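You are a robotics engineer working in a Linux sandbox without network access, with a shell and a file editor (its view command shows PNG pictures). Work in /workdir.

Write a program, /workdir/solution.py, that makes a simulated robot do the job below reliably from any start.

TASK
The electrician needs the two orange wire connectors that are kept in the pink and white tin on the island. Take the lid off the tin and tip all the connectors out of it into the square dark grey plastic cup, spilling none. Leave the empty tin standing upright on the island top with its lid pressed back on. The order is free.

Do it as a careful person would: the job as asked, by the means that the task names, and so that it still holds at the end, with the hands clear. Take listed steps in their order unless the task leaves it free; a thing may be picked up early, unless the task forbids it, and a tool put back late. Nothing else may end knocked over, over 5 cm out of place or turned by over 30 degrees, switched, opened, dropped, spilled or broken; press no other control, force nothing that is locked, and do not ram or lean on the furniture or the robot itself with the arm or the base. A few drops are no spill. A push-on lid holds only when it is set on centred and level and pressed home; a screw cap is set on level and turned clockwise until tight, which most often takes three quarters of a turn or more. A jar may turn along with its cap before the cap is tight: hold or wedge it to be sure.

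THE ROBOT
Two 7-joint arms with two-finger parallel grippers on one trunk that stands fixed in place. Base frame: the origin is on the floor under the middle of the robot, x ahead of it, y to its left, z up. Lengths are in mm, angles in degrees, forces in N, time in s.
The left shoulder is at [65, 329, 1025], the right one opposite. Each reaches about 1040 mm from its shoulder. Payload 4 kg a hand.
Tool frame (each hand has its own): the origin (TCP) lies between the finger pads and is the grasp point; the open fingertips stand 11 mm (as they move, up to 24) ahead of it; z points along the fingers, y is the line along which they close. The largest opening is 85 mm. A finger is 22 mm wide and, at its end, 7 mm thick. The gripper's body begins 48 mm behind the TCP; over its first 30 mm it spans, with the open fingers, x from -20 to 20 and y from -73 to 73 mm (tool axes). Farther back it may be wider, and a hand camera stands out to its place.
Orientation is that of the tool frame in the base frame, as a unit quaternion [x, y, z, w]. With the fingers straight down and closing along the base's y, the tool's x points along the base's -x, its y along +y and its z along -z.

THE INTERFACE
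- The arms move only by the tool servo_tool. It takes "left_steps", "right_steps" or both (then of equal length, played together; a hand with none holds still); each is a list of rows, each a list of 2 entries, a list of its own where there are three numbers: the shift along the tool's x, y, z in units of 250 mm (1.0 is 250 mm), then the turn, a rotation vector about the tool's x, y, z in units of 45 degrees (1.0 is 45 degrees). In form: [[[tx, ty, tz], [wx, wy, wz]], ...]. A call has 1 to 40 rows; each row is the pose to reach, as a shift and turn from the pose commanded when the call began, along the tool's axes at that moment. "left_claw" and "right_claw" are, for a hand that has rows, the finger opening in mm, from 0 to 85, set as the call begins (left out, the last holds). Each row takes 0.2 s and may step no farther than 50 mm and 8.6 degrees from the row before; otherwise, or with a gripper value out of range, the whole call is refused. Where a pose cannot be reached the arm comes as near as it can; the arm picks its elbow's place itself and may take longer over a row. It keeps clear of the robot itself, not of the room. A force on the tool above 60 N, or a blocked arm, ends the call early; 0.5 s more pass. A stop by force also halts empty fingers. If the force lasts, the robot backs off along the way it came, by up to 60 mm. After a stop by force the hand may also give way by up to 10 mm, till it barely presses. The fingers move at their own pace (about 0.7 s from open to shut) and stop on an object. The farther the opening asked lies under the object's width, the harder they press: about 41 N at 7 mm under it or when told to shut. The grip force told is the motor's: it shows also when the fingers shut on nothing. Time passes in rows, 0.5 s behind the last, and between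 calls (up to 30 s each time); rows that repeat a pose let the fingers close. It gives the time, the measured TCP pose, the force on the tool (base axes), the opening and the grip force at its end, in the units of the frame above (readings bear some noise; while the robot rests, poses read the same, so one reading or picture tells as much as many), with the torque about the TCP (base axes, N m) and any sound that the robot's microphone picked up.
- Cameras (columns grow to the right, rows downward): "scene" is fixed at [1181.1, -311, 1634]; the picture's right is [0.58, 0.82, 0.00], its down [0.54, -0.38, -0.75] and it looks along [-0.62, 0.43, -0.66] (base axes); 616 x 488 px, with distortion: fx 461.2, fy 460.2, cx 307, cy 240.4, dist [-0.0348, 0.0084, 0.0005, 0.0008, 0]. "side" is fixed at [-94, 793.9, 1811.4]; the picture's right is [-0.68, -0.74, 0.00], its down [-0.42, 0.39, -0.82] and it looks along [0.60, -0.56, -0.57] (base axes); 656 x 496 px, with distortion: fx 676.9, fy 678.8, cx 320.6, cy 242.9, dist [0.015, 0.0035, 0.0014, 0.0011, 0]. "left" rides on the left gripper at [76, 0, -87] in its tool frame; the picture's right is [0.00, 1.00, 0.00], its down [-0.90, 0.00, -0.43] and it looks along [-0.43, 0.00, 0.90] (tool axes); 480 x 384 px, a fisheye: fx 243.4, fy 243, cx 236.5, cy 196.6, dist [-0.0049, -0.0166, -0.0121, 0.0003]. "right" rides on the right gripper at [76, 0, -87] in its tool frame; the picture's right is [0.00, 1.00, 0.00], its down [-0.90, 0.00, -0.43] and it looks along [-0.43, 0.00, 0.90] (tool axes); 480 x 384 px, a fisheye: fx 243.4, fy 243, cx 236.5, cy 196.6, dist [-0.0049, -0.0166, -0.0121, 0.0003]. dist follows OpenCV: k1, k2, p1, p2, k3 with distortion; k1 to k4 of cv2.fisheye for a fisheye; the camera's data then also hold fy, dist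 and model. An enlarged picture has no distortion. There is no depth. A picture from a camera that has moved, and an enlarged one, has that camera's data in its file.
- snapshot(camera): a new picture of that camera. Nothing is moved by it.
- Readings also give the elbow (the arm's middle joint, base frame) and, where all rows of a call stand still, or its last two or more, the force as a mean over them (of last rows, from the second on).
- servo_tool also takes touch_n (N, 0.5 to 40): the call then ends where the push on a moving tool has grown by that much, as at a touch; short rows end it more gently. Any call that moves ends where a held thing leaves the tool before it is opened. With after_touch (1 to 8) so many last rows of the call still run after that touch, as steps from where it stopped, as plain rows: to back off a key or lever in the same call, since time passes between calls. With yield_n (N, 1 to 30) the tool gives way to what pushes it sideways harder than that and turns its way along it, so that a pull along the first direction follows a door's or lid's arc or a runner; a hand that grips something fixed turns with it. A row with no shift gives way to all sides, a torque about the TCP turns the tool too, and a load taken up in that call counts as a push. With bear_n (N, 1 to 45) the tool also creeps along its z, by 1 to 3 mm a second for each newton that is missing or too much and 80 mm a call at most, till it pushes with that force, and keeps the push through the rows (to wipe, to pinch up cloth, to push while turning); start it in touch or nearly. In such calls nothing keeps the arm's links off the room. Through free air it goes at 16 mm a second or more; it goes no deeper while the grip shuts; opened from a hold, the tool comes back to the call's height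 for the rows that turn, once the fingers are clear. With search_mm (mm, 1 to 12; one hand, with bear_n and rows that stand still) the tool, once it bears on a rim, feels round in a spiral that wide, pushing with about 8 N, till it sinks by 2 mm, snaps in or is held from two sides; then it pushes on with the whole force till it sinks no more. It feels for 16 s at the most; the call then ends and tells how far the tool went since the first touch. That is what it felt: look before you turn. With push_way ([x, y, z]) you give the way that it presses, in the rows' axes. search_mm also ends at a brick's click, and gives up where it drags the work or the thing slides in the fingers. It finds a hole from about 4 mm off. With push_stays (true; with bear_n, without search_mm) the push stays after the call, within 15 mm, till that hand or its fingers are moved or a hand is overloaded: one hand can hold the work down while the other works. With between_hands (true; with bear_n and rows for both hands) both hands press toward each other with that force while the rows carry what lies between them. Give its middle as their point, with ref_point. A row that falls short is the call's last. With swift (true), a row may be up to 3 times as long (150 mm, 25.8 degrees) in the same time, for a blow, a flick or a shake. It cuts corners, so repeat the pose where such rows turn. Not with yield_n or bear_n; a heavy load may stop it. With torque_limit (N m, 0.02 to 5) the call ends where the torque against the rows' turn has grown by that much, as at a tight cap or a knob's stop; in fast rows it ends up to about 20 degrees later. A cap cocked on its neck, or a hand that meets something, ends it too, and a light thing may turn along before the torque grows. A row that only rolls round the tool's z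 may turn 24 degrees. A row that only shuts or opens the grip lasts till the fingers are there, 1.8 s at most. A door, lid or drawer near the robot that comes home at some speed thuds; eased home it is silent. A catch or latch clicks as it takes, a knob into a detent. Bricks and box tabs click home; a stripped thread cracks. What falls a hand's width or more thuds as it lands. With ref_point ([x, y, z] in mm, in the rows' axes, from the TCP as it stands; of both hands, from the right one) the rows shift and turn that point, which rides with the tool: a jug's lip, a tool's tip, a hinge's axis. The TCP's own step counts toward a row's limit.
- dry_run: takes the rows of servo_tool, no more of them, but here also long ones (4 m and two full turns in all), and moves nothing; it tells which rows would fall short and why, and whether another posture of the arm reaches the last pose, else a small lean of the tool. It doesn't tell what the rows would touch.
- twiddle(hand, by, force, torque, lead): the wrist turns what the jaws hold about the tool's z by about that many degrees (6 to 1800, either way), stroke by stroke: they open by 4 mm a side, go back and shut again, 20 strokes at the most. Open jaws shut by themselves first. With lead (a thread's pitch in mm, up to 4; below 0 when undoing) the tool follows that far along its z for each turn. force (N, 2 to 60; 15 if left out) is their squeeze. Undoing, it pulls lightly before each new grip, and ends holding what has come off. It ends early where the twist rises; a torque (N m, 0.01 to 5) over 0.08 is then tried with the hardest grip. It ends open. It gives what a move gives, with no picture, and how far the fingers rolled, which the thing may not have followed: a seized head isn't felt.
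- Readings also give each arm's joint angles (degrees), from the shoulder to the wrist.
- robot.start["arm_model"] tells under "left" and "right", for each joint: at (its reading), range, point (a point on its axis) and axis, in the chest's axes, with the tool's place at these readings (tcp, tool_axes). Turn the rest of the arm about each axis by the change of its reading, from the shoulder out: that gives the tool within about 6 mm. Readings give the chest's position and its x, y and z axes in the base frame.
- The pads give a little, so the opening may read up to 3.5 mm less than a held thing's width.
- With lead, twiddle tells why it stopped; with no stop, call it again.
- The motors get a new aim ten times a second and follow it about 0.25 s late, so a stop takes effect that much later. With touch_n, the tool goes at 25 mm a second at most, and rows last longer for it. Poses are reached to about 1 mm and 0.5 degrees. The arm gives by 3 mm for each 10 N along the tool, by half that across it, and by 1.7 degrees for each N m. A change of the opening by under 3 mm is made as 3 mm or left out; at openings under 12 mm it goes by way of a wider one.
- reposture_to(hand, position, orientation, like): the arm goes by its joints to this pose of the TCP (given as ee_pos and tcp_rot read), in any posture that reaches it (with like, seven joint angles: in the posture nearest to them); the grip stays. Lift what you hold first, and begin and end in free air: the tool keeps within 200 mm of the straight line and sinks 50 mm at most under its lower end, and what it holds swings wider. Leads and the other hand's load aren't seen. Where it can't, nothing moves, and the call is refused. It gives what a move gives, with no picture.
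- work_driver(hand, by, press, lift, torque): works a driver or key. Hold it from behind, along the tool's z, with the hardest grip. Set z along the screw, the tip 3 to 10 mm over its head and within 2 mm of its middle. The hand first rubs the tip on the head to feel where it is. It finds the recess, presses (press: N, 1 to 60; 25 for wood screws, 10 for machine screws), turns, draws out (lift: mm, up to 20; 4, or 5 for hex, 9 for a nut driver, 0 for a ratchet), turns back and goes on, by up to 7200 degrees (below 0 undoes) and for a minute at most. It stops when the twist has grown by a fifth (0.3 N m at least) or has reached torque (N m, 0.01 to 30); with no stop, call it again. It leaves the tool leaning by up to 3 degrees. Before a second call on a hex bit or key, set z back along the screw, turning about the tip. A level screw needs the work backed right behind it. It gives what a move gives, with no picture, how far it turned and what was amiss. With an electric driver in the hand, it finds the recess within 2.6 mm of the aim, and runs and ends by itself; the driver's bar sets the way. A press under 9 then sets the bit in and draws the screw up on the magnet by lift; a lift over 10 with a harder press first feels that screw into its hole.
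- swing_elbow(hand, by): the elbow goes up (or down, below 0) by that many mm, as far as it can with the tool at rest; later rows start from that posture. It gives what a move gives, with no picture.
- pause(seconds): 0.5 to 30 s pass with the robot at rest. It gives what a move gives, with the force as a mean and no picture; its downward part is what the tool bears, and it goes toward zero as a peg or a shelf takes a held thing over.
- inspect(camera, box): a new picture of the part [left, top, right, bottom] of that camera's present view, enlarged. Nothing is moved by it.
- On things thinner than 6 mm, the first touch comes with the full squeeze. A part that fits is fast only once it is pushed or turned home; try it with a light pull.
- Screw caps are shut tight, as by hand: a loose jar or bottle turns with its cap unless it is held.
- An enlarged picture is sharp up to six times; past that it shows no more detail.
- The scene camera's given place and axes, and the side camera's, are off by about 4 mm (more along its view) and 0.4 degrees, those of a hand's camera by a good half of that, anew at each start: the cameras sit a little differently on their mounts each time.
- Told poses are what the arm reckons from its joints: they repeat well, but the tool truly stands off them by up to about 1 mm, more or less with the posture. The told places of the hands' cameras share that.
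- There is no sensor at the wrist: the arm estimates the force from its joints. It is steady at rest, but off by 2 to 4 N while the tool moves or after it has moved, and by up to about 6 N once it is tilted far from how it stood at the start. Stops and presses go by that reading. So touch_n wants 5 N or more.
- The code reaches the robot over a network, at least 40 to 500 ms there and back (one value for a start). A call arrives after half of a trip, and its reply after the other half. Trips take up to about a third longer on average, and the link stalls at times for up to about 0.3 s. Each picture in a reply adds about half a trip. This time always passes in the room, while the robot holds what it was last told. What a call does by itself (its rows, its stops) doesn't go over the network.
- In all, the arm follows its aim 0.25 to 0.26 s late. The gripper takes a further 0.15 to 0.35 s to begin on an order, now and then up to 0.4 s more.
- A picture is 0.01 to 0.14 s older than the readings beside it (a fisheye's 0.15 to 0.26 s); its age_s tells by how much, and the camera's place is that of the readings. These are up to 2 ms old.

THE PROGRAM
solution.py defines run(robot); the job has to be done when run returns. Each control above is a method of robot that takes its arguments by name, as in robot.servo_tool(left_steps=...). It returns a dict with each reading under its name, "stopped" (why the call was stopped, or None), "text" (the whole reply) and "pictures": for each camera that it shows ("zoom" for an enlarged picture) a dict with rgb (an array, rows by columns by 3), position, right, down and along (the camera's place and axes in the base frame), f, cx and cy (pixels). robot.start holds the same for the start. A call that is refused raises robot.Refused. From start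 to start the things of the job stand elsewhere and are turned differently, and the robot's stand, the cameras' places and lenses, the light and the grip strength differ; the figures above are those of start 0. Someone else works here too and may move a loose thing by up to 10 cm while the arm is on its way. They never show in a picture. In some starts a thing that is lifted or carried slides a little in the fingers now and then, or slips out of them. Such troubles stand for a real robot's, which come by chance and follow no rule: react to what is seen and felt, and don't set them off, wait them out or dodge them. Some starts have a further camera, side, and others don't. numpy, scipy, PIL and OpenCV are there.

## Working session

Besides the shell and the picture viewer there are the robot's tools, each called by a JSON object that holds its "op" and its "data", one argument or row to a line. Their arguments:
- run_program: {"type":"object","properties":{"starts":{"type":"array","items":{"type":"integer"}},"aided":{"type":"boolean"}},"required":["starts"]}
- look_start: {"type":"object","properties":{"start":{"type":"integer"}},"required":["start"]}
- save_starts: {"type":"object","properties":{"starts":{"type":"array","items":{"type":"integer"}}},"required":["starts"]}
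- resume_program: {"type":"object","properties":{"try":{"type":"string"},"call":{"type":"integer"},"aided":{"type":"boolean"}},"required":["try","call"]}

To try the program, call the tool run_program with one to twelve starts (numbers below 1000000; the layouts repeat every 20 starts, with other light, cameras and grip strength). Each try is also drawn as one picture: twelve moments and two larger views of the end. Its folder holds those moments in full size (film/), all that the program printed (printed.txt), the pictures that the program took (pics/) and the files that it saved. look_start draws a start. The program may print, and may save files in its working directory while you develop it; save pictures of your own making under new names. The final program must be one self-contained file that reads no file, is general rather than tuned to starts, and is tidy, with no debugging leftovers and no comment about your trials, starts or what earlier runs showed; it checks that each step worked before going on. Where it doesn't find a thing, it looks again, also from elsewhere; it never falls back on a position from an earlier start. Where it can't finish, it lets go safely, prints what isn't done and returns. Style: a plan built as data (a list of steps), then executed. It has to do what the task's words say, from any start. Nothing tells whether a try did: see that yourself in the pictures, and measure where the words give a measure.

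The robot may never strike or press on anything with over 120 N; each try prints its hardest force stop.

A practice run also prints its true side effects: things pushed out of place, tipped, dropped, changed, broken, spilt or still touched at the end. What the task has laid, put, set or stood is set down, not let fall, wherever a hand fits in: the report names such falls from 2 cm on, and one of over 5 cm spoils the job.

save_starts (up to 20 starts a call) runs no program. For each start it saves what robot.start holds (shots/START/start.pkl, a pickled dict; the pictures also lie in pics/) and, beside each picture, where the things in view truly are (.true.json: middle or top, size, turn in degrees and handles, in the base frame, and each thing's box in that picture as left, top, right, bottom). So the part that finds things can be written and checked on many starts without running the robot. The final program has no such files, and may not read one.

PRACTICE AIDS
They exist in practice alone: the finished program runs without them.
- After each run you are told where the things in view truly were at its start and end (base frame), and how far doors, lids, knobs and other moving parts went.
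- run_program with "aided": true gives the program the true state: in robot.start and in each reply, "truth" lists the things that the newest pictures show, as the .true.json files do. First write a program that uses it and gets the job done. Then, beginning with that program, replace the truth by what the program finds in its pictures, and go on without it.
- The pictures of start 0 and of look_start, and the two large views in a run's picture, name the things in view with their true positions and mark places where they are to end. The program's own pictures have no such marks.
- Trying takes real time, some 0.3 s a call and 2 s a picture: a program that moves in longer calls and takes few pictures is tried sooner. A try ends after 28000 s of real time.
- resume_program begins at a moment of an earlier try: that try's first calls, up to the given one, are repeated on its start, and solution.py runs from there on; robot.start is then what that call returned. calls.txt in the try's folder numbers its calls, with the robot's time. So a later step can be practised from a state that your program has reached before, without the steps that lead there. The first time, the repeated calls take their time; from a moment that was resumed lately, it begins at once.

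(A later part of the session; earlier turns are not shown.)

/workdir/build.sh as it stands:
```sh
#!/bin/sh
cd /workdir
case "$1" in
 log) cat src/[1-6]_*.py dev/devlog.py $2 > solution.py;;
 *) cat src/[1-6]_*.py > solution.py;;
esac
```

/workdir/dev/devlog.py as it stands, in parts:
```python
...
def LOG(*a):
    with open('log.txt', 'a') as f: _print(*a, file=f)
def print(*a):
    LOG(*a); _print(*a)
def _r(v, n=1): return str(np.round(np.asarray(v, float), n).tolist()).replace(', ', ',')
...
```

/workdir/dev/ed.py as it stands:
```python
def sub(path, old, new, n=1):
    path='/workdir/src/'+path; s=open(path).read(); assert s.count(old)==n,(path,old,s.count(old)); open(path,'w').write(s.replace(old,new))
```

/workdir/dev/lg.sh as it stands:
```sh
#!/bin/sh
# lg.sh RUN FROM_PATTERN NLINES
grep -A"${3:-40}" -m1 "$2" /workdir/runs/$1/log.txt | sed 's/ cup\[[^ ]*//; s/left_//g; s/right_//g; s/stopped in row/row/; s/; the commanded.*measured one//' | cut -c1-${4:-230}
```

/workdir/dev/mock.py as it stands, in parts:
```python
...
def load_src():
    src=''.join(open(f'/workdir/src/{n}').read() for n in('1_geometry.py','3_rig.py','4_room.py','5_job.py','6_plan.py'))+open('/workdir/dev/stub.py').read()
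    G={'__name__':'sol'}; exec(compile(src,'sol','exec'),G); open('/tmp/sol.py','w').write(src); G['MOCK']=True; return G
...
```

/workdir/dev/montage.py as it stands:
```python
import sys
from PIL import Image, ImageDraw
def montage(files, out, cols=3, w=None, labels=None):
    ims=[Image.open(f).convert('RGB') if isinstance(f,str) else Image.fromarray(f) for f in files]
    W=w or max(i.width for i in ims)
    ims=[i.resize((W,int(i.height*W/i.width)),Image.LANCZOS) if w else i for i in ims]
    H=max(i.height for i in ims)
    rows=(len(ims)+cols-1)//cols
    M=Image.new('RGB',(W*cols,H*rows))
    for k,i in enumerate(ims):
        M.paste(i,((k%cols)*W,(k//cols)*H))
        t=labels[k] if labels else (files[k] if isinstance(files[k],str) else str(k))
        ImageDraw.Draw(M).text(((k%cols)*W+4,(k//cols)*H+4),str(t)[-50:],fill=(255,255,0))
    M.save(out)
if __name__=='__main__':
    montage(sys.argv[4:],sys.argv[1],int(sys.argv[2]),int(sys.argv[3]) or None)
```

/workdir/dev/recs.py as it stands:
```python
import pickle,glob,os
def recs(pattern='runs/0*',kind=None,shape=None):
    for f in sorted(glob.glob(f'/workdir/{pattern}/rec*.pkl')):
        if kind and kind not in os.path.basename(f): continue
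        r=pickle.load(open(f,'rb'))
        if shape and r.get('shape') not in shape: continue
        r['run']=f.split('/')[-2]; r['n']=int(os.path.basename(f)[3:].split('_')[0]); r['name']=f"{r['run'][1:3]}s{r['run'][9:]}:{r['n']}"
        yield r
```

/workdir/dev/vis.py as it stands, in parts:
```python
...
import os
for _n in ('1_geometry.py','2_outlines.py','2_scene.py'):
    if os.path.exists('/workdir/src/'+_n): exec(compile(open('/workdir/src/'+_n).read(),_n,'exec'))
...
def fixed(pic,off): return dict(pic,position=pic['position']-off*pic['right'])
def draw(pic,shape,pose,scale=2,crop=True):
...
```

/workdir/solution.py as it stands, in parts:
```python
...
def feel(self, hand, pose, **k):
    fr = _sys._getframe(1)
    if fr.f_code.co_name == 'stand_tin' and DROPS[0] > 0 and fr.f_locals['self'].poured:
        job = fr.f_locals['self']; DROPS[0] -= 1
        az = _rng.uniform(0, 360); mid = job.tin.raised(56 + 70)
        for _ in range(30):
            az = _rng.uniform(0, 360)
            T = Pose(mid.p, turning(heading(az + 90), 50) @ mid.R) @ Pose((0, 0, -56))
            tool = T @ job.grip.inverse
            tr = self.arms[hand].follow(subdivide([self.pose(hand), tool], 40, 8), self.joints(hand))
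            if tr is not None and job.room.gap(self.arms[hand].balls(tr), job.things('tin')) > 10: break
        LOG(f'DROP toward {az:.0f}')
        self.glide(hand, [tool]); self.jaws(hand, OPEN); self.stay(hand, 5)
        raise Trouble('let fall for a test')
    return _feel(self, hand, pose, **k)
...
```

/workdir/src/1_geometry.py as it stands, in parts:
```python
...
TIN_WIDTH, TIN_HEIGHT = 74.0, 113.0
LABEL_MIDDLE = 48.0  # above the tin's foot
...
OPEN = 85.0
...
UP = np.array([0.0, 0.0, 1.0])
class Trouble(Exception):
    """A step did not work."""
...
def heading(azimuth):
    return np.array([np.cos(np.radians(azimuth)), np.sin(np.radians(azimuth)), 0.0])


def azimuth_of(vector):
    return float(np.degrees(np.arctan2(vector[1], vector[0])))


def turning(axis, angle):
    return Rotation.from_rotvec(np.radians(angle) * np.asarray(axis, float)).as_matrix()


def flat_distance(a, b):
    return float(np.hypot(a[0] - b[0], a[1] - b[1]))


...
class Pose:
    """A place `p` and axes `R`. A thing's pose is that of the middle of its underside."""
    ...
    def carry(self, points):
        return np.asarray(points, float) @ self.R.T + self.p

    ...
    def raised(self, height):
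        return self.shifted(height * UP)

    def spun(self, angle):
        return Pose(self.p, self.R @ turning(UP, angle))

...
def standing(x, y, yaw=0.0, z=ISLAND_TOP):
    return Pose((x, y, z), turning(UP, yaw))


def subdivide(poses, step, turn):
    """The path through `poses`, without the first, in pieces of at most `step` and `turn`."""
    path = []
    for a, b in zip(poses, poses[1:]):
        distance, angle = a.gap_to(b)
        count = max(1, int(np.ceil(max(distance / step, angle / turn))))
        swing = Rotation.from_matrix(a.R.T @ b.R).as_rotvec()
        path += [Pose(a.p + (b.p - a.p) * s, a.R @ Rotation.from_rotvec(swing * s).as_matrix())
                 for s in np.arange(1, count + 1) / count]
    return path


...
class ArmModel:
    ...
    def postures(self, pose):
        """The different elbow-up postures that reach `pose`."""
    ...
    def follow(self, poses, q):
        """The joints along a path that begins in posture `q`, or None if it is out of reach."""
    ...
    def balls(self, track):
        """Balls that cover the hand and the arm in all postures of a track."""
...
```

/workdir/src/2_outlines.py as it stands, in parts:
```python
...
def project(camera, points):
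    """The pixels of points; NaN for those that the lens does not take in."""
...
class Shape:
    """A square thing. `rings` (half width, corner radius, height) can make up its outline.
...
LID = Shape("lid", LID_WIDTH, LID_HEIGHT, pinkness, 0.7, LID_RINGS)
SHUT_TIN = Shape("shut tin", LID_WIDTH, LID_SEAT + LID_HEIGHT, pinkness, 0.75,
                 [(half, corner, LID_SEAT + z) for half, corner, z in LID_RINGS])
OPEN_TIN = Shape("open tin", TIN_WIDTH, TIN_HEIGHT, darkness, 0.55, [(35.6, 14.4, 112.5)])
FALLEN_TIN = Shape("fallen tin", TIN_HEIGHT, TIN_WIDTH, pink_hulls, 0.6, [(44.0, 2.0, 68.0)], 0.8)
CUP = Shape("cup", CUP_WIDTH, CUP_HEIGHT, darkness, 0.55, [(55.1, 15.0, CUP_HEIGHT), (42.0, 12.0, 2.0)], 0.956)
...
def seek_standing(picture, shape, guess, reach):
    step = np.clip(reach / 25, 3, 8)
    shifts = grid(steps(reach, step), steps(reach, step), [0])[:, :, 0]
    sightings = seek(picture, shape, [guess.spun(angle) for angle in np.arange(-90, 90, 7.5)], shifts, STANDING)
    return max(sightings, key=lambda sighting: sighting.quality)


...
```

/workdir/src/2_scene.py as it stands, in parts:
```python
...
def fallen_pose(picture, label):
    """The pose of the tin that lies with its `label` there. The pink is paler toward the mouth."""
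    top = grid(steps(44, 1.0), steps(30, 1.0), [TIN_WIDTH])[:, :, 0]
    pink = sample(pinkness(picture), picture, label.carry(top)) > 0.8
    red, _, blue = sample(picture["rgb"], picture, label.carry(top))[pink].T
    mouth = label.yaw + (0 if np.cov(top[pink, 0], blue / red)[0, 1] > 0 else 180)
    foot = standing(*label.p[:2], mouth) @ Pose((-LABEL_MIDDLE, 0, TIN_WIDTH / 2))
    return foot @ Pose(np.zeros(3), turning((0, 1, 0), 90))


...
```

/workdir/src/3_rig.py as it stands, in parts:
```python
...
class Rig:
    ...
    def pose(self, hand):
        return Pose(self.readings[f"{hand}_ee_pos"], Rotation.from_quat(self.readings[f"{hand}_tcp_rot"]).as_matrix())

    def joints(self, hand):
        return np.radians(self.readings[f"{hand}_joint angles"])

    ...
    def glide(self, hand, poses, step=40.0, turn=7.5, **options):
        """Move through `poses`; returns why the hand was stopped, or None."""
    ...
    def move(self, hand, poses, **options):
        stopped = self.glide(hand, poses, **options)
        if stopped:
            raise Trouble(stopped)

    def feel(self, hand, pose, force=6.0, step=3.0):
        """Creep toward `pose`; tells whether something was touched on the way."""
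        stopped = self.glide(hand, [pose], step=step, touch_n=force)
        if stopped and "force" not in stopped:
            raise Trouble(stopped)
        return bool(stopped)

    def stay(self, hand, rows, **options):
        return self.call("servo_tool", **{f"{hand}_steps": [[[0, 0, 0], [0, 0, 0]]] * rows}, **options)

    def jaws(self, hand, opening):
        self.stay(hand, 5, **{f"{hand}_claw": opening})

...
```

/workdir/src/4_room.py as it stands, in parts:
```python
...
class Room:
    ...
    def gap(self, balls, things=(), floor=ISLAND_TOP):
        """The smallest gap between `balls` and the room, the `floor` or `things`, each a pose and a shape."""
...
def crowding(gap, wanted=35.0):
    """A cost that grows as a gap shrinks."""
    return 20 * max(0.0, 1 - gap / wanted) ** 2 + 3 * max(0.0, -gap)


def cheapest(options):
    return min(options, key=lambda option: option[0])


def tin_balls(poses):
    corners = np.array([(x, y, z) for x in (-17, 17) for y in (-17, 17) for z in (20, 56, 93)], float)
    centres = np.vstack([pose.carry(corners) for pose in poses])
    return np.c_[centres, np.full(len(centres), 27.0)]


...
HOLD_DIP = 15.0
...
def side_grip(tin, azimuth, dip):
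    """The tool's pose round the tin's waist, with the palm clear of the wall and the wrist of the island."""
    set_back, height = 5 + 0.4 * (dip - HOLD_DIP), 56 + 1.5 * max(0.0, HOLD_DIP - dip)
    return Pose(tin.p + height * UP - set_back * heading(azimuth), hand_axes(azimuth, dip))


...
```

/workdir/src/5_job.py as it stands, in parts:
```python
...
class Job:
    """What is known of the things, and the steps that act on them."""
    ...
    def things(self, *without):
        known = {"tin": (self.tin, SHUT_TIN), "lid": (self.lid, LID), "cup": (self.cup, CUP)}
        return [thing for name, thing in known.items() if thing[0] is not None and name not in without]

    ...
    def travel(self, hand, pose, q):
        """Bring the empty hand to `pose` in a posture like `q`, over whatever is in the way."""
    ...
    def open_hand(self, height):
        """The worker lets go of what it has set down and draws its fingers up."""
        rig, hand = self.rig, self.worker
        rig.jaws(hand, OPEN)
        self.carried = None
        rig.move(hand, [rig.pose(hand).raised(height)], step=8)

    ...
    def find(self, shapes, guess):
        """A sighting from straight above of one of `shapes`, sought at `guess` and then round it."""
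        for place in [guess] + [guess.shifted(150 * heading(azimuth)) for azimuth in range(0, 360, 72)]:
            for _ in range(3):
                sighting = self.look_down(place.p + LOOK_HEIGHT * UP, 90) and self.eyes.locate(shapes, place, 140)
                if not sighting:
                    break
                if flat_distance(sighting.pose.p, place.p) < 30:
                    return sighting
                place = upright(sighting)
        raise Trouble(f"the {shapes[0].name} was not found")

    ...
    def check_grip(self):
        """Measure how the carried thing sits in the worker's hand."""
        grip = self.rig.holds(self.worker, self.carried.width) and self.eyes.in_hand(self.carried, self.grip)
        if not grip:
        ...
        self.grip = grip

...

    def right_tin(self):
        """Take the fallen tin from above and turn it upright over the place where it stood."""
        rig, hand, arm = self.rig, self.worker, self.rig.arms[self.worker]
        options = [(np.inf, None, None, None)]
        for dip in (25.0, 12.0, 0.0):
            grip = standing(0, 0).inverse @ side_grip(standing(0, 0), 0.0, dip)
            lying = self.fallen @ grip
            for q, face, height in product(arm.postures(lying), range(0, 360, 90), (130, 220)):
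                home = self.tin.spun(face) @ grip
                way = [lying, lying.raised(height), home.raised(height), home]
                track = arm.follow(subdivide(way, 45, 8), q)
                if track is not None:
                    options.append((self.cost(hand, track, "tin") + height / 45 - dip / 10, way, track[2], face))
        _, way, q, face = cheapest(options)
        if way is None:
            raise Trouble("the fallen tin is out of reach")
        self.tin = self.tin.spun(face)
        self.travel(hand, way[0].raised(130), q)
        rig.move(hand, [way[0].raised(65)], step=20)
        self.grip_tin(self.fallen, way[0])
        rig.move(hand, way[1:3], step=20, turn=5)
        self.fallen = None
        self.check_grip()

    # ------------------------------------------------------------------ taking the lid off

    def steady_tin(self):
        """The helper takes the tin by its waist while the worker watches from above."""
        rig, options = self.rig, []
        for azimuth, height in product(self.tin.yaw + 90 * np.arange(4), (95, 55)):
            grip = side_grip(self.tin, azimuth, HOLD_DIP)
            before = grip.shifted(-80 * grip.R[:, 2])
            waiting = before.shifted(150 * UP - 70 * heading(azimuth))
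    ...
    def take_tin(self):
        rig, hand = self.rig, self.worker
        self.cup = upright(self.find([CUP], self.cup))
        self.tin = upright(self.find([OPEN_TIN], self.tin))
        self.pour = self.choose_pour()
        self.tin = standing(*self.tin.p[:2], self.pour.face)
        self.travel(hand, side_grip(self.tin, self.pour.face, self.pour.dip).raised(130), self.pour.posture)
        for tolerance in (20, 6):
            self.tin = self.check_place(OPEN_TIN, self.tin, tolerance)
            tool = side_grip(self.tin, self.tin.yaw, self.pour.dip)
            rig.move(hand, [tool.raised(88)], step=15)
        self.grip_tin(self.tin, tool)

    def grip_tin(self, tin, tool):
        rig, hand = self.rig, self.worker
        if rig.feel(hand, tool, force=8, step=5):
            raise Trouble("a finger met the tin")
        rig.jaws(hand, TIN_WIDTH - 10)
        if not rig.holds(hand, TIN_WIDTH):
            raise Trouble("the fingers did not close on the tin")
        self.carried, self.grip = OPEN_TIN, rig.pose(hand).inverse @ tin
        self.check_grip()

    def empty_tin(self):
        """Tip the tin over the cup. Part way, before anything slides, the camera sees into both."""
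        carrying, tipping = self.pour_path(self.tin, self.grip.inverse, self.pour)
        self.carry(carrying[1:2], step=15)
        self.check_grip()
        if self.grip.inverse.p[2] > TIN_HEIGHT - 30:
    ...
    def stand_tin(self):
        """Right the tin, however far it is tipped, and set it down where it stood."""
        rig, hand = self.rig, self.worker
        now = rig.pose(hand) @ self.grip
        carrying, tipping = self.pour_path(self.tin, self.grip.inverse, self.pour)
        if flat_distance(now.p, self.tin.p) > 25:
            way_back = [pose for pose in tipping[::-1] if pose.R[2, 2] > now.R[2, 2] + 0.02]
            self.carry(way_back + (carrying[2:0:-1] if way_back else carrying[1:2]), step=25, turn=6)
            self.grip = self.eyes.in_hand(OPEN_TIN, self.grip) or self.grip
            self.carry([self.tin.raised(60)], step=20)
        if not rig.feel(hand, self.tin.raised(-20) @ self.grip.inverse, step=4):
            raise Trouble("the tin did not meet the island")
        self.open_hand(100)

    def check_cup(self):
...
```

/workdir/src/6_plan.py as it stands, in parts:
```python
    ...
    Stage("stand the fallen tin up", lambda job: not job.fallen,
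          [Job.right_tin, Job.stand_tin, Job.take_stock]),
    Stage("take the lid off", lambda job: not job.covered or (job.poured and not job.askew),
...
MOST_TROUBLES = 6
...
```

```bash
cd /workdir/dev; cat > t23.py <<'E'
from vis import *
ims=[];lab=[];seen=set()
for r in recs(sys.argv[1],'fallen'):
    t=r['truth']['tea tin']; key=(r['run'],tuple(t['centre']))
    if key in seen: continue
    seen.add(key); pic=r['pic']; s=seek_standing(pic,FALLEN_TIN,Pose(*r['label']),100); f=fallen_pose(pic,s.pose)
    print(r['name'],round(s.quality,2),t['centre'],t['yaw'],t['tilt'],f.carry(56.5*UP)-t['centre'],round(azimuth_of(f.R[:,2]),1))
    im=draw(pic,FALLEN_TIN,s.pose,3,False); c=(project(pic,f.carry([[-37,0,56]]))[0]+.5)*3; m=(project(pic,f.carry([[-37,0,113]]))[0]+.5)*3
    cv2.circle(im,tuple(map(int,m)),8,(0,0,255),2)
    ims.append(cv2.getRectSubPix(im,(480,480),tuple(map(float,c)))); lab.append(r['name'])
montage(ims,'/workdir/dev/m1.png',4,300,lab)
E
python t23.py 'runs/014*'
```

```text
14s122:20 0.72 [560.0, 55.0, 927.0] 7.0 90 [1.8 1.7 0. ] -83.3
14s122:26 0.85 [727.0, 159.0, 927.0] 91.0 90 [0.4 1.  0. ] 0.9
14s127:20 0.75 [606.0, -235.0, 927.0] -30.0 90 [ 0.5 -0.7  0. ] 59.5
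14s127:26 0.83 [529.0, -399.0, 928.0] 25.0 88 [ 0.3 -0.4 -1. ] -64.2
14s130:20 0.72 [642.0, 171.0, 927.0] 83.0 90 [-0.8  0.2  0. ] -7.1
14s134:25 0.73 [726.0, -52.0, 929.0] -114.0 90 [ 2.8  3.3 -2. ] -24.2
```

View /workdir/dev/m1.png

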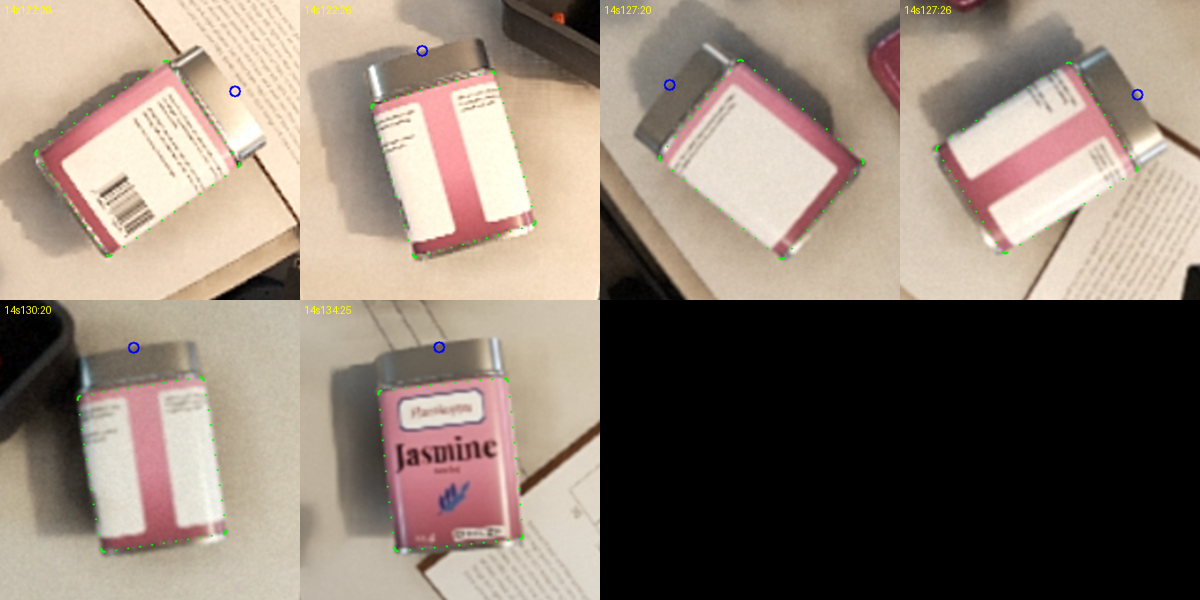

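```bash
cd /workdir/dev; cat > t24.py <<'E'
from vis import *
R=[r for r in recs('runs/014*','locate') if r['truth']['tea tin']['tilt']>80]
pos=[];seen=set()
for r in R:
    t=r['truth']['tea tin']; pic=fixed(r['pic'],r['offset']); d=flat_distance(r['guess'][0],t['centre'])
    key=(r['run'],tuple(t['centre']),tuple(np.round(pic['position'][:2]/20)))
    if key in seen or d>135 or t['centre'][2]<800: continue
    seen.add(key); pos.append((pic,Pose(*r['guess']),t))
for half,w in ((44,35.2),(43,35.2),(43,34.2),(42.3,34.2),(43,33.2)):
    S=Shape('f',113,74,pink_hulls,.5,[(half,2,68)],w/half)
    print(half,w,np.round(sorted(seek_standing(p,S,g,140).quality for p,g,t in pos),2).tolist())
print('shut on fallen',np.round(sorted(seek_standing(p,SHUT_TIN,g,140).quality for p,g,t in pos),2).tolist())
print('open on fallen',np.round(sorted(seek_standing(p,OPEN_TIN,g,140).quality for p,g,t in pos),2).tolist())
print('lid on fallen',np.round(sorted(seek_standing(p,LID,g,140).quality for p,g,t in pos),2).tolist())
S=Shape('f',113,74,pink_hulls,.5,[(43,2,68)],.8)
neg=[]
for r in list(recs('runs/013_start1[23][2468]','locate')):
    pic=fixed(r['pic'],r['offset'])
    if 1190<pic['position'][2]<1290: neg.append((round(seek_standing(pic,S,Pose(*r['guess']),140).quality,2),r['shape'],r['name']))
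print(sorted(neg)[-14:],len(neg))
E
python t24.py
```

```text
44 35.2 [0.52, 0.6, 0.6, 0.62, 0.7, 0.7, 0.78, 0.78, 0.78, 0.85, 0.9, 0.98]
43 35.2 [0.48, 0.5, 0.53, 0.67, 0.7, 0.7, 0.72, 0.75, 0.78, 0.78, 0.83, 0.83]
43 34.2 [0.47, 0.48, 0.48, 0.58, 0.68, 0.7, 0.7, 0.7, 0.72, 0.75, 0.85, 0.95]
42.3 34.2 [0.38, 0.4, 0.52, 0.6, 0.65, 0.7, 0.7, 0.75, 0.77, 0.78, 0.85, 0.87]
43 33.2 [0.4, 0.45, 0.45, 0.47, 0.57, 0.6, 0.6, 0.63, 0.67, 0.68, 0.75, 0.77]
shut on fallen [0.28, 0.32, 0.4, 0.42, 0.43, 0.43, 0.43, 0.55, 0.57, 0.57, 0.57, 0.6]
open on fallen [0.32, 0.32, 0.35, 0.35, 0.35, 0.38, 0.42, 0.43, 0.43, 0.45, 0.5, 0.53]
lid on fallen [0.37, 0.37, 0.38, 0.38, 0.42, 0.43, 0.47, 0.47, 0.55, 0.98, 0.98, 1.0]
[(0.22, 'cup', '13s122:18'), (0.23, 'cup', '13s122:8'), (0.27, 'lid', '13s124:9'), (0.28, 'open tin', '13s126:19'), (0.28, 'open tin', '13s126:9'), (0.32, 'shut tin', '13s128:2'), (0.33, 'shut tin', '13s122:2'), (0.33, 'shut tin', '13s124:2'), (0.35, 'shut tin', '13s134:2'), (0.37, 'open tin', '13s134:19'), (0.38, 'cup', '13s128:18'), (0.38, 'cup', '13s128:8'), (0.38, 'open tin', '13s134:9'), (0.43, 'shut tin', '13s126:2')] 27
```

```bash
cd /workdir/dev; cat > /tmp/e2.py <<'E'
import sys,re; sys.path.insert(0,'/workdir/dev')
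from ed import sub
sub('2_outlines.py','TIN_HEIGHT, darkness, 0.55,','TIN_HEIGHT, darkness, 0.68,')
sub('2_outlines.py','pink_hulls, 0.6,','pink_hulls, 0.5,')
sub('1_geometry.py','''def subdivide(''','''def lying(x, y, mouth):
    """The pose of the tin on its side: the middle of its label at `x`, `y`, its mouth toward that azimuth."""
    return standing(x, y, mouth) @ Pose((-LABEL_MIDDLE, 0, TIN_WIDTH / 2), turning((0, 1, 0), 90))


def subdivide(''')
sub('2_scene.py','''    mouth = label.yaw + (0 if np.cov(top[pink, 0], blue / red)[0, 1] > 0 else 180)
    foot = standing(*label.p[:2], mouth) @ Pose((-LABEL_MIDDLE, 0, TIN_WIDTH / 2))
    return foot @ Pose(np.zeros(3), turning((0, 1, 0), 90))
''','''    return lying(*label.p[:2], label.yaw + (0 if np.cov(top[pink, 0], blue / red)[0, 1] > 0 else 180))
''')
sub('4_room.py','''    set_back, height = 5 + 0.4 * (dip - HOLD_DIP), 56 + 1.5 * max(0.0, HOLD_DIP - dip)
''','''    steeper = abs(dip) - HOLD_DIP
    set_back, height = 5 + 0.4 * steeper, 56 - 1.5 * min(0.0, steeper)
''')
s=open('/workdir/src/5_job.py').read()
a=s.index('    def right_tin('); b=s.index('    # ------------------------------------------------------------------ taking the lid off')
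s=s[:a]+'''    def right_tin(self):
        """Stand the fallen tin where it stood. If it lies too far out for that, first lay it there crosswise."""
        rig, hand, arm = self.rig, self.worker, self.rig.arms[self.worker]
        goals = list(product((25.0, 12.0, 0.0), [self.tin.spun(angle) for angle in range(0, 360, 90)]))
        if flat_distance(self.fallen.p, self.tin.p) > 60:
            outward = azimuth_of(self.tin.p - arm.shoulder)
            goals += product((-25.0, -45.0), [lying(*self.tin.p[:2], outward + turn) for turn in (-90, 90)])
        options = []
        for (dip, goal), height in product(goals, (130, 220)):
            grip = side_grip(Pose(np.zeros(3)), 0.0, dip)
            way = [pose @ grip for pose in (self.fallen, self.fallen.raised(height), goal.raised(height), goal)]
            path = subdivide(way, 45, 8)
            tight = self.room.gap(tin_balls([pose @ grip.inverse for pose in path[2:-2]]))
            for track in (arm.follow(path, q) for q in arm.postures(way[0])):
                if track is not None:
                    cost = self.cost(hand, track, "tin") + crowding(tight) + height / 45 - dip / 3
                    options.append((cost, way, track[2]))
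        if not options:
            raise Trouble("the fallen tin is out of reach")
        _, way, q = cheapest(options)
        self.travel(hand, way[0].raised(130), q)
        rig.move(hand, [way[0].raised(65)], step=20)
        self.grip_tin(self.fallen, way[0])
        rig.move(hand, way[1:3] + [way[3].raised(60)], step=20, turn=5)
        self.set_down(way[3])

'''+s[b:]
open('/workdir/src/5_job.py','w').write(s)
sub('5_job.py','''        self.grip_tin(self.tin, tool)
''','''        self.grip_tin(self.tin, tool)
        self.check_grip()
''')
sub('5_job.py','''rig.pose(hand).inverse @ tin
        self.check_grip()
''','''rig.pose(hand).inverse @ tin

    def set_down(self, tool):
        """Lower the tin till it touches the island, with the tool about at that pose, and let go."""
        if not self.rig.feel(self.worker, tool.raised(-20), step=4):
            raise Trouble("the tin did not meet the island")
        self.open_hand(100)
''')
sub('5_job.py','''        if not rig.feel(hand, self.tin.raised(-20) @ self.grip.inverse, step=4):
            raise Trouble("the tin did not meet the island")
        self.open_hand(100)
''','''        self.set_down(self.tin @ self.grip.inverse)
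''')
sub('5_job.py','''        rig, hand = self.rig, self.worker
        now = rig.pose(hand) @ self.grip
''','''        now = self.rig.pose(self.worker) @ self.grip
''')
sub('5_job.py','''f"the {shapes[0].name} was not found"''','''f"no {' or '.join(shape.name for shape in shapes)} was found"''')
sub('6_plan.py','[Job.right_tin, Job.stand_tin, Job.take_stock]','[Job.right_tin, Job.take_stock]')
E
python /tmp/e2.py; cat > drop.py <<'E'

# ================================================================ development: let the tin fall, to try the recovery
import sys as _sys
DROPS = [2]; MOST_TROUBLES = 5; _rng = np.random.default_rng()
_set_down = Job.set_down
def set_down(job, tool):
    if DROPS[0] > 0 and job.poured and (job.rig.pose(job.worker) @ job.grip).R[2, 2] > 0.9:
        rig, hand = job.rig, job.worker; DROPS[0] -= 1
        out = azimuth_of(job.tin.p - rig.arms[hand].shoulder)
        for k in range(200):
            az = out + _rng.uniform(-60, 60) if DROPS[0] else _rng.uniform(0, 360)
            mid = (rig.pose(hand) @ job.grip); p = job.tin.p + 110 * UP + (_rng.uniform(30, 130) * heading(out + _rng.uniform(-90, 40)))
            T = Pose(p, turning(heading(az + 90), 75) @ mid.R) @ Pose((0, 0, -56))
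            t = T @ job.grip.inverse
            tr = rig.arms[hand].follow(subdivide([rig.pose(hand), t], 40, 8), rig.joints(hand))
            if tr is not None and job.room.gap(rig.arms[hand].balls(tr), job.things('tin')) > 10 and flat_distance(p, job.cup.p) > 165: break
        LOG(f'DROP toward {az:.0f} at {_r(p)} k={k}')
        rig.glide(hand, [t]); rig.jaws(hand, OPEN); rig.stay(hand, 5)
        raise Trouble('let fall for a test')
    return _set_down(job, tool)
Job.set_down = set_down
E
cd ..; ./build.sh log dev/drop.py; python -c "import solution"
```

```text
(no output)
```

{"op": "run_program", "data": {
  "starts": [122,134,135,139],
  "aided": true
}}

```text
start 122: the program ran to its end; ended at 415 s after 201 calls; force stops 0; side effects: none; picture: runs/015_start122/film.png
truly, at the start (base frame, mm): tea tin middle [572.0, 160.0, 946.0], turned 90.0 degrees; parts cup middle [804.0, 39.0, 932.0], turned 48.0 degrees; island top top [1000.0, -50.0, 890.0], turned 90.0 degrees; lid middle [572.0, 160.0, 997.0], turned 90.0 degrees; fitting list middle [575.0, -145.0, 893.0], its own corners [[662.0, 8.0, 893.0], [448.0, -22.0, 893.0], [487.0, -298.0, 893.0], [701.0, -268.0, 893.0]], 100% lying open; clipboard middle [577.0, -163.0, 896.0], turned -172.0 degrees
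truly, at the end (base frame, mm): tea tin middle [572.0, 159.0, 946.0], turned 91.0 degrees; parts cup middle [804.0, 40.0, 932.0], turned 47.0 degrees; wire connector middle [813.0, 84.0, 900.0], turned 102.0 degrees; island top top [1000.0, -50.0, 890.0], turned 90.0 degrees; lid middle [572.0, 159.0, 997.0], turned 91.0 degrees; glue bottle middle [688.0, 378.0, 982.0], turned 55.0 degrees; first clipboard clip middle [597.0, -304.0, 908.0], turned to -0.0 degrees (shut 0.0, open 30.0); clipboard middle [577.0, -163.0, 896.0], turned -172.0 degrees; fitting list middle [575.0, -145.0, 893.0], its own corners [[662.0, 8.0, 893.0], [449.0, -22.0, 893.0], [487.0, -298.0, 893.0], [701.0, -268.0, 893.0]], 100% lying open; tape measure middle [793.0, 389.0, 929.0], turned 80.0 degrees; island pan unit upper drawer middle [648.0, 223.0, 775.0], slid to 0.0 (shut 0.0, open 454.0)
truly, parts that move: first clipboard clip turns from 0 (shut) to 30 (open) degrees: -0 at the start, -0 to -0 on the way, -0 at the end; red tape measure hook slides from 0 (shut) to 75 (open) mm: -0 at the start, -0 to -0 on the way, -0 at the end; island pan unit upper drawer slides from 0 (shut) to 454 (open) mm: 0 at the start, 0 to 0 on the way, 0 at the end; island pan unit centre drawer slides from 0 (shut) to 454 (open) mm: 0 at the start, 0 to 0 on the way, 0 at the end; island linen unit upper drawer slides from 0 (shut) to 454 (open) mm: 0 at the start, 0 to 0 on the way, 0 at the end; yellow tape measure hook slides from 0 (shut) to 75 (open) mm: -0 at the start, -0 to -0 on the way, -0 at the end; island cutlery unit upper drawer slides from 0 (shut) to 454 (open) mm: 0 at the start, 0 to 0 on the way, 0 at the end
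Could not tip the connectors into the cup: let fall for a test
While letting go: the left hand fell short by 30 mm and 0 degrees
Could not stand the fallen tin up: let fall for a test
Done: the connectors are in the cup and the empty tin stands shut.

start 134: the program ran to its end; ended at 279 s after 185 calls; force stops 0; side effects: tea tin tipped; picture: runs/015_start134/film.png
truly, at the start (base frame, mm): tea tin middle [630.0, 110.0, 946.0], turned 90.0 degrees; parts cup middle [818.0, 194.0, 932.0], turned 120.0 degrees; island top top [1000.0, -50.0, 890.0], turned 90.0 degrees; lid middle [630.0, 110.0, 997.0], turned 90.0 degrees; fitting list middle [575.0, -145.0, 893.0], its own corners [[662.0, 8.0, 893.0], [448.0, -22.0, 893.0], [487.0, -298.0, 893.0], [701.0, -268.0, 893.0]], 100% lying open; clipboard middle [577.0, -163.0, 896.0], turned -172.0 degrees
truly, at the end (base frame, mm): tea tin middle [684.0, 100.0, 927.0], turned 86.0 degrees; parts cup middle [818.0, 194.0, 932.0], turned 120.0 degrees; wire connector middle [818.0, 188.0, 900.0], turned -150.0 degrees; wire connector middle [834.0, 201.0, 900.0], turned 44.0 degrees; island top top [1000.0, -50.0, 890.0], turned 90.0 degrees; lid middle [554.0, 243.0, 899.0], turned 90.0 degrees; glue bottle middle [688.0, 377.0, 982.0], turned 55.0 degrees; first clipboard clip middle [597.0, -304.0, 908.0], turned to -0.0 degrees (shut 0.0, open 30.0); clipboard middle [577.0, -163.0, 896.0], turned -172.0 degrees; fitting list middle [575.0, -145.0, 893.0], its own corners [[662.0, 8.0, 893.0], [448.0, -22.0, 893.0], [487.0, -298.0, 893.0], [701.0, -268.0, 893.0]], 100% lying open; tape measure middle [793.0, 389.0, 929.0], turned 80.0 degrees
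truly, parts that move: first clipboard clip turns from 0 (shut) to 30 (open) degrees: -0 at the start, -0 to -0 on the way, -0 at the end; island pan unit upper drawer slides from 0 (shut) to 454 (open) mm: 0 at the start, 0 to 0 on the way, 0 at the end; yellow tape measure hook slides from 0 (shut) to 75 (open) mm: -0 at the start, -0 to -0 on the way, -0 at the end; island cutlery unit upper drawer slides from 0 (shut) to 454 (open) mm: 0 at the start, 0 to 0 on the way, 0 at the end; island pan unit centre drawer slides from 0 (shut) to 454 (open) mm: 0 at the start, 0 to 0 on the way, 0 at the end
Could not tip the connectors into the cup: let fall for a test
Could not stand the fallen tin up: the fallen tin is out of reach
Could not stand the fallen tin up: the fallen tin is out of reach
Could not stand the fallen tin up: the fallen tin is out of reach
Could not stand the fallen tin up: the fallen tin is out of reach
Could not stand the fallen tin up: the fallen tin is out of reach
Not done: find the tin and its lid; stand the fallen tin up; set the lid on the empty tin; press the lid home

start 135: the program ran to its end; ended at 341 s after 202 calls; force stops 0; side effects: tea tin tipped; picture: runs/015_start135/film.png
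truly, at the start (base frame, mm): tea tin middle [588.0, 160.0, 946.0], turned 90.0 degrees; parts cup middle [899.0, 110.0, 932.0], turned -153.0 degrees; island top top [1000.0, -50.0, 890.0], turned 90.0 degrees; lid middle [588.0, 160.0, 997.0], turned 90.0 degrees; fitting list middle [575.0, -145.0, 893.0], its own corners [[662.0, 8.0, 893.0], [448.0, -22.0, 893.0], [487.0, -298.0, 893.0], [701.0, -268.0, 893.0]], 100% lying open; clipboard middle [577.0, -163.0, 896.0], turned -172.0 degrees; first clipboard clip middle [597.0, -304.0, 908.0], turned to -0.0 degrees (shut 0.0, open 30.0)
truly, at the end (base frame, mm): tea tin middle [526.0, 249.0, 936.0], turned 109.0 degrees; parts cup middle [899.0, 110.0, 932.0], turned -153.0 degrees; wire connector middle [905.0, 119.0, 900.0], turned 166.0 degrees; wire connector middle [930.0, 110.0, 900.0], turned -85.0 degrees; island top top [1000.0, -50.0, 890.0], turned 90.0 degrees; first clipboard clip middle [597.0, -304.0, 908.0], turned to -0.0 degrees (shut 0.0, open 30.0); fitting list middle [575.0, -145.0, 893.0], its own corners [[662.0, 8.0, 893.0], [448.0, -22.0, 893.0], [487.0, -298.0, 893.0], [701.0, -268.0, 893.0]], 100% lying open; clipboard middle [577.0, -163.0, 896.0], turned -172.0 degrees; lid middle [539.0, 341.0, 899.0], turned 89.0 degrees; glue bottle middle [688.0, 378.0, 982.0], turned 54.0 degrees
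truly, parts that move: first clipboard clip turns from 0 (shut) to 30 (open) degrees: -0 at the start, -0 to -0 on the way, -0 at the end; red tape measure hook slides from 0 (shut) to 75 (open) mm: -0 at the start, -0 to -0 on the way, -0 at the end; island pan unit upper drawer slides from 0 (shut) to 454 (open) mm: 0 at the start, 0 to 0 on the way, 0 at the end; yellow tape measure hook slides from 0 (shut) to 75 (open) mm: -0 at the start, -0 to -0 on the way, -0 at the end; island pan unit centre drawer slides from 0 (shut) to 454 (open) mm: 0 at the start, 0 to 0 on the way, 0 at the end
Could not tip the connectors into the cup: let fall for a test
Could not find the tin and its lid: no shut tin or open tin or fallen tin was found
Could not find the tin and its lid: no shut tin or open tin or fallen tin was found
Could not find the tin and its lid: no shut tin or open tin or fallen tin was found
Could not find the tin and its lid: no shut tin or open tin or fallen tin was found
Could not find the tin and its lid: no shut tin or open tin or fallen tin was found
Not done: find the tin and its lid; set the lid on the empty tin; press the lid home

start 139: the program ran to its end; ended at 288 s after 140 calls; force stops 0; side effects: glue island tipped; glue island was pushed out of place; picture: runs/015_start139/film.png
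truly, at the start (base frame, mm): tea tin middle [583.0, 210.0, 946.0], turned 90.0 degrees; parts cup middle [847.0, 286.0, 932.0], turned -151.0 degrees; island top top [1000.0, 0.0, 890.0], turned 90.0 degrees; lid middle [583.0, 210.0, 997.0], turned 90.0 degrees; fitting list middle [575.0, -95.0, 893.0], its own corners [[662.0, 58.0, 893.0], [448.0, 28.0, 893.0], [487.0, -248.0, 893.0], [701.0, -218.0, 893.0]], 100% lying open; clipboard middle [577.0, -113.0, 896.0], turned -172.0 degrees; first clipboard clip middle [597.0, -254.0, 908.0], turned to -0.0 degrees (shut 0.0, open 30.0)
truly, at the end (base frame, mm): tea tin middle [629.0, 265.0, 946.0], turned 58.0 degrees; parts cup middle [854.0, 274.0, 932.0], turned -152.0 degrees; wire connector middle [815.0, 284.0, 900.0], turned 52.0 degrees; island top top [1000.0, 0.0, 890.0], turned 90.0 degrees; lid middle [629.0, 265.0, 997.0], turned 57.0 degrees; glue bottle middle [740.0, 363.0, 912.0], turned 62.0 degrees; first clipboard clip middle [597.0, -254.0, 908.0], turned to -0.0 degrees (shut 0.0, open 30.0); tape measure middle [796.0, 442.0, 929.0], turned 81.0 degrees; clipboard middle [577.0, -113.0, 896.0], turned -172.0 degrees; fitting list middle [575.0, -95.0, 893.0], its own corners [[662.0, 58.0, 893.0], [448.0, 28.0, 893.0], [487.0, -248.0, 893.0], [701.0, -218.0, 893.0]], 100% lying open; red tape measure hook middle [799.0, 462.0, 901.0], slid to -0.0 (shut 0.0, open 75.0); island pan unit upper drawer middle [648.0, 273.0, 775.0], slid to 0.0 (shut 0.0, open 454.0)
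truly, parts that move: first clipboard clip turns from 0 (shut) to 30 (open) degrees: -0 at the start, -0 to -0 on the way, -0 at the end; red tape measure hook slides from 0 (shut) to 75 (open) mm: -0 at the start, -0 to -0 on the way, -0 at the end; island pan unit upper drawer slides from 0 (shut) to 454 (open) mm: 0 at the start, 0 to 0 on the way, 0 at the end; yellow tape measure hook slides from 0 (shut) to 75 (open) mm: -0 at the start, -0 to -0 on the way, -0 at the end; island pan unit centre drawer slides from 0 (shut) to 454 (open) mm: 0 at the start, 0 to 0 on the way, 0 at the end; island linen unit upper drawer slides from 0 (shut) to 454 (open) mm: 0 at the start, 0 to 0 on the way, 0 at the end
Could not tip the connectors into the cup: let fall for a test
Done: the connectors are in the cup and the empty tin stands shut.
```

```bash
cd /workdir; for r in 122 134 135 139; do echo == $r; grep -E "DROP|fallen|right_tin|Could|While|STEP stand" runs/015_start$r/log.txt | sed -n '/DROP/,$p' | uniq | head -19 | cut -c1-150; done; dev/lg.sh 015_start122 "DROP" 12 230 | sed 's/F=[^w]*w=/w=/; s/tor\[[^ ]*//g'; dev/lg.sh 015_start139 "DROP" 16 230 | sed 's/F=[^w]*w=/w=/; s/tor\[[^ ]*//g'
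```

```text
== 122
DROP toward -76 at [613.4,152.6,1000.0] k=18
Could not tip the connectors into the cup: let fall for a test
While letting go: the left hand fell short by 30 mm and 0 degrees
   rec18 locate fallen tin: [618.1,90.4,894.1] y-80.6 q=0.82 moved=[46.9,-68.6] err=[-2.9,11.4] 23.4
   rec19 locate fallen tin: [620.7,89.9,893.7] y-81.0 q=0.77 moved=[2.5,-0.5] err=[-0.3,10.9] 23.0
   rec20 fallen_pose centre=[622.0,81.5,927.0] mouth=-81.0
STEP right_tin cpu=26
   right_tin cost 11.8 of 4
DROP toward 13 at [548.4,53.8,1000.0] k=1
Could not stand the fallen tin up: let fall for a test
   rec22 locate fallen tin: [591.0,30.9,895.8] y170.6 q=0.70 moved=[19.8,-128.1] err=[-7.0,8.9] -18.4
   rec23 locate fallen tin: [590.0,26.1,894.1] y-9.2 q=0.83 moved=[-1.1,-4.8] err=[-8.0,4.1] -18.2
   rec24 fallen_pose centre=[598.3,24.7,927.0] mouth=-9.2
STEP right_tin cpu=32
   right_tin cost 11.4 of 21
   rec26 locate fallen tin: [572.3,160.7,892.2] y-109.0 q=1.00 moved=[1.1,1.7] err=[-2.7,-6.3] 0.0
   rec27 fallen_pose centre=[575.0,168.7,927.0] mouth=71.0
STEP right_tin cpu=36
   right_tin cost -5.4 of 14
== 134
DROP toward -41 at [621.0,70.5,1000.0] k=2
Could not tip the connectors into the cup: let fall for a test
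   rec18 locate fallen tin: [677.0,101.1,894.3] y-3.3 q=0.78 moved=[46.0,-10.0] err=[-7.0,1.1] 0.7
   rec19 locate fallen tin: [677.1,101.4,894.7] y-3.3 q=0.88 moved=[0.2,0.3] err=[-6.9,1.4] 0.7
   rec20 fallen_pose centre=[685.6,100.9,927.0] mouth=-3.3
STEP right_tin cpu=26
Could not stand the fallen tin up: the fallen tin is out of reach
   rec22 locate fallen tin: [676.8,101.3,894.6] y-3.4 q=0.85 moved=[45.8,-9.8] err=[-7.2,1.3] 0.6
   rec23 locate fallen tin: [677.9,101.1,893.5] y-3.4 q=0.83 moved=[1.1,-0.2] err=[-6.1,1.1] 0.6
   rec24 fallen_pose centre=[686.4,100.6,927.0] mouth=-3.4
STEP right_tin cpu=30
Could not stand the fallen tin up: the fallen tin is out of reach
   rec26 locate fallen tin: [676.6,101.3,894.7] y-3.9 q=0.80 moved=[45.6,-9.8] err=[-7.4,1.3] 0.1
   rec27 locate fallen tin: [677.6,101.1,893.4] y-4.1 q=0.77 moved=[1.0,-0.2] err=[-6.4,1.1] -0.1
   rec28 fallen_pose centre=[686.1,100.5,927.0] mouth=-4.1
STEP right_tin cpu=34
Could not stand the fallen tin up: the fallen tin is out of reach
   rec30 locate fallen tin: [676.8,101.1,894.4] y-3.8 q=0.85 moved=[45.8,-10.0] err=[-7.2,1.1] 0.2
   rec31 locate fallen tin: [677.6,101.2,893.9] y-3.3 q=0.75 moved=[0.8,0.1] err=[-6.4,1.2] 0.7
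== 135
DROP toward 1 at [587.9,105.0,1000.0] k=199
Could not tip the connectors into the cup: let fall for a test
   rec21 locate fallen tin: [535.8,237.3,895.6] y-73.4 q=0.60 moved=[66.6,-12.1] err=[9.8,-11.7] -2.4
Could not find the tin and its lid: no shut tin or open tin or fallen tin was found
   rec28 locate fallen tin: [534.9,236.9,897.1] y-73.7 q=0.62 moved=[65.7,-12.5] err=[8.9,-12.1] -2.7
Could not find the tin and its lid: no shut tin or open tin or fallen tin was found
   rec32 locate fallen tin: [536.8,235.9,891.3] y-70.0 q=0.50 moved=[-53.7,74.7] err=[10.8,-13.1] 1.0
   rec36 locate fallen tin: [535.0,236.8,896.9] y-73.8 q=0.63 moved=[65.8,-12.6] err=[9.0,-12.2] -2.8
Could not find the tin and its lid: no shut tin or open tin or fallen tin was found
   rec43 locate fallen tin: [535.1,237.2,896.7] y-73.7 q=0.63 moved=[65.9,-12.2] err=[9.1,-11.8] -2.7
Could not find the tin and its lid: no shut tin or open tin or fallen tin was found
   rec50 locate fallen tin: [535.1,237.1,896.9] y-73.4 q=0.60 moved=[65.9,-12.3] err=[9.1,-11.9] -2.4
Could not find the tin and its lid: no shut tin or open tin or fallen tin was found
== 139
DROP toward 16 at [701.7,221.0,1000.0] k=199
Could not tip the connectors into the cup: let fall for a test
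DROP toward -76 at [613.4,152.6,1000.0] k=18
  #95 188.4 ser l  p=[615.3,154.5,1010.1] w=73.7 q=[24,58,30,22,160,-117,-110]   | tin[614,152,1003]y60t76 lid[543,419,899]y90t0
  #96 190.5 ser l {'claw': 85.0} p=[615.3,154.6,1010.1] w=85.0 q=[24,58,30,22,160,-117,-110]   | tin[621,79,927]y166t90 lid[543,419,899]y90t0
  #97 192.2 ser l  p=[615.3,154.6,1010.2] w=85.0 q=[24,58,30,22,160,-117,-110]   | tin[621,79,927]y166t90 lid[543,419,899]y90t0
Could not tip the connectors into the cup: let fall for a test
STEP put_back cpu=23
STEP lower_in_place cpu=23
STEP clear_worker cpu=23
  #98 193.9 ser l {'claw': 85.0} p=[615.3,154.7,1010.2] w=85.0 q=[24,58,30,22,160,-117,-110]   | tin[621,79,927]y166t90 lid[543,419,899]y90t0
  #99 195.0 ser l  p=[614.1,155.4,1017.7] w=85.0 q=[21,58,12,20,174,-118,-114]   | tin[621,79,927]y166t90 lid[543,419,899]y90t0
While letting go: the left hand fell short by 30 mm and 0 degrees
STEP clear_helper cpu=23
STEP take_stock cpu=23
DROP toward 16 at [701.7,221.0,1000.0] k=199
  #92 202.2 ser l  p=[663.6,229.7,998.8] w=73.7 q=[-18,86,-50,11,152,-119,-131]   | tin[663,217,1000]y95t51 lid[553,488,899]y90t0
  #93 204.3 ser l {'claw': 85.0} p=[663.5,230.1,1000.0] w=85.3 q=[-18,86,-50,10,152,-119,-131]   | tin[644,251,956]y63t22 lid[553,488,899]y90t0
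  #94 206.1 ser l  p=[663.4,230.6,999.8] w=85.3 q=[-18,86,-50,11,152,-119,-131]   | tin[644,251,956]y63t22 lid[553,488,899]y90t0
Could not tip the connectors into the cup: let fall for a test
STEP put_back cpu=27
STEP lower_in_place cpu=27
STEP clear_worker cpu=27
  #95 207.8 ser l {'claw': 85.0} p=[663.3,230.6,999.7] w=85.3 q=[-18,86,-50,11,152,-119,-131]   | tin[644,251,956]y63t22 lid[553,488,899]y90t0
  #96 210.2 ser l  p=[662.2,230.0,1047.1] w=85.3 q=[-18,84,-76,10,174,-119,-138]   | tin[629,265,946]y58t0 lid[553,488,899]y90t0
  #97 212.8 ser l  p=[630.6,218.9,1212.2] w=85.3 q=[-19,67,-78,11,176,-118,-138]   | tin[629,265,946]y58t0 lid[553,488,899]y90t0
STEP clear_helper cpu=27
STEP take_stock cpu=27
   look_down cost 0.6 of 1
  #98 213.9 swi l {'by': 250} p=[630.7,218.9,1212.0] w=85.3 q=[-19,67,-78,11,176,-118,-138]   | tin[629,265,946]y58t0 lid[553,488,899]y90t0
  #99 225.1 rep l  p=[517.2,226.0,1204.0] w=85.3 q=[1,-1,-12,87,0,62,0]   | tin[629,265,946]y58t0 lid[553,488,899]y90t0
  #100 226.8 ser l  p=[543.4,220.1,1101.7] w=85.3 q=[3,11,-12,88,3,61,-2]   | tin[629,265,946]y58t0 lid[553,488,899]y90t0
```

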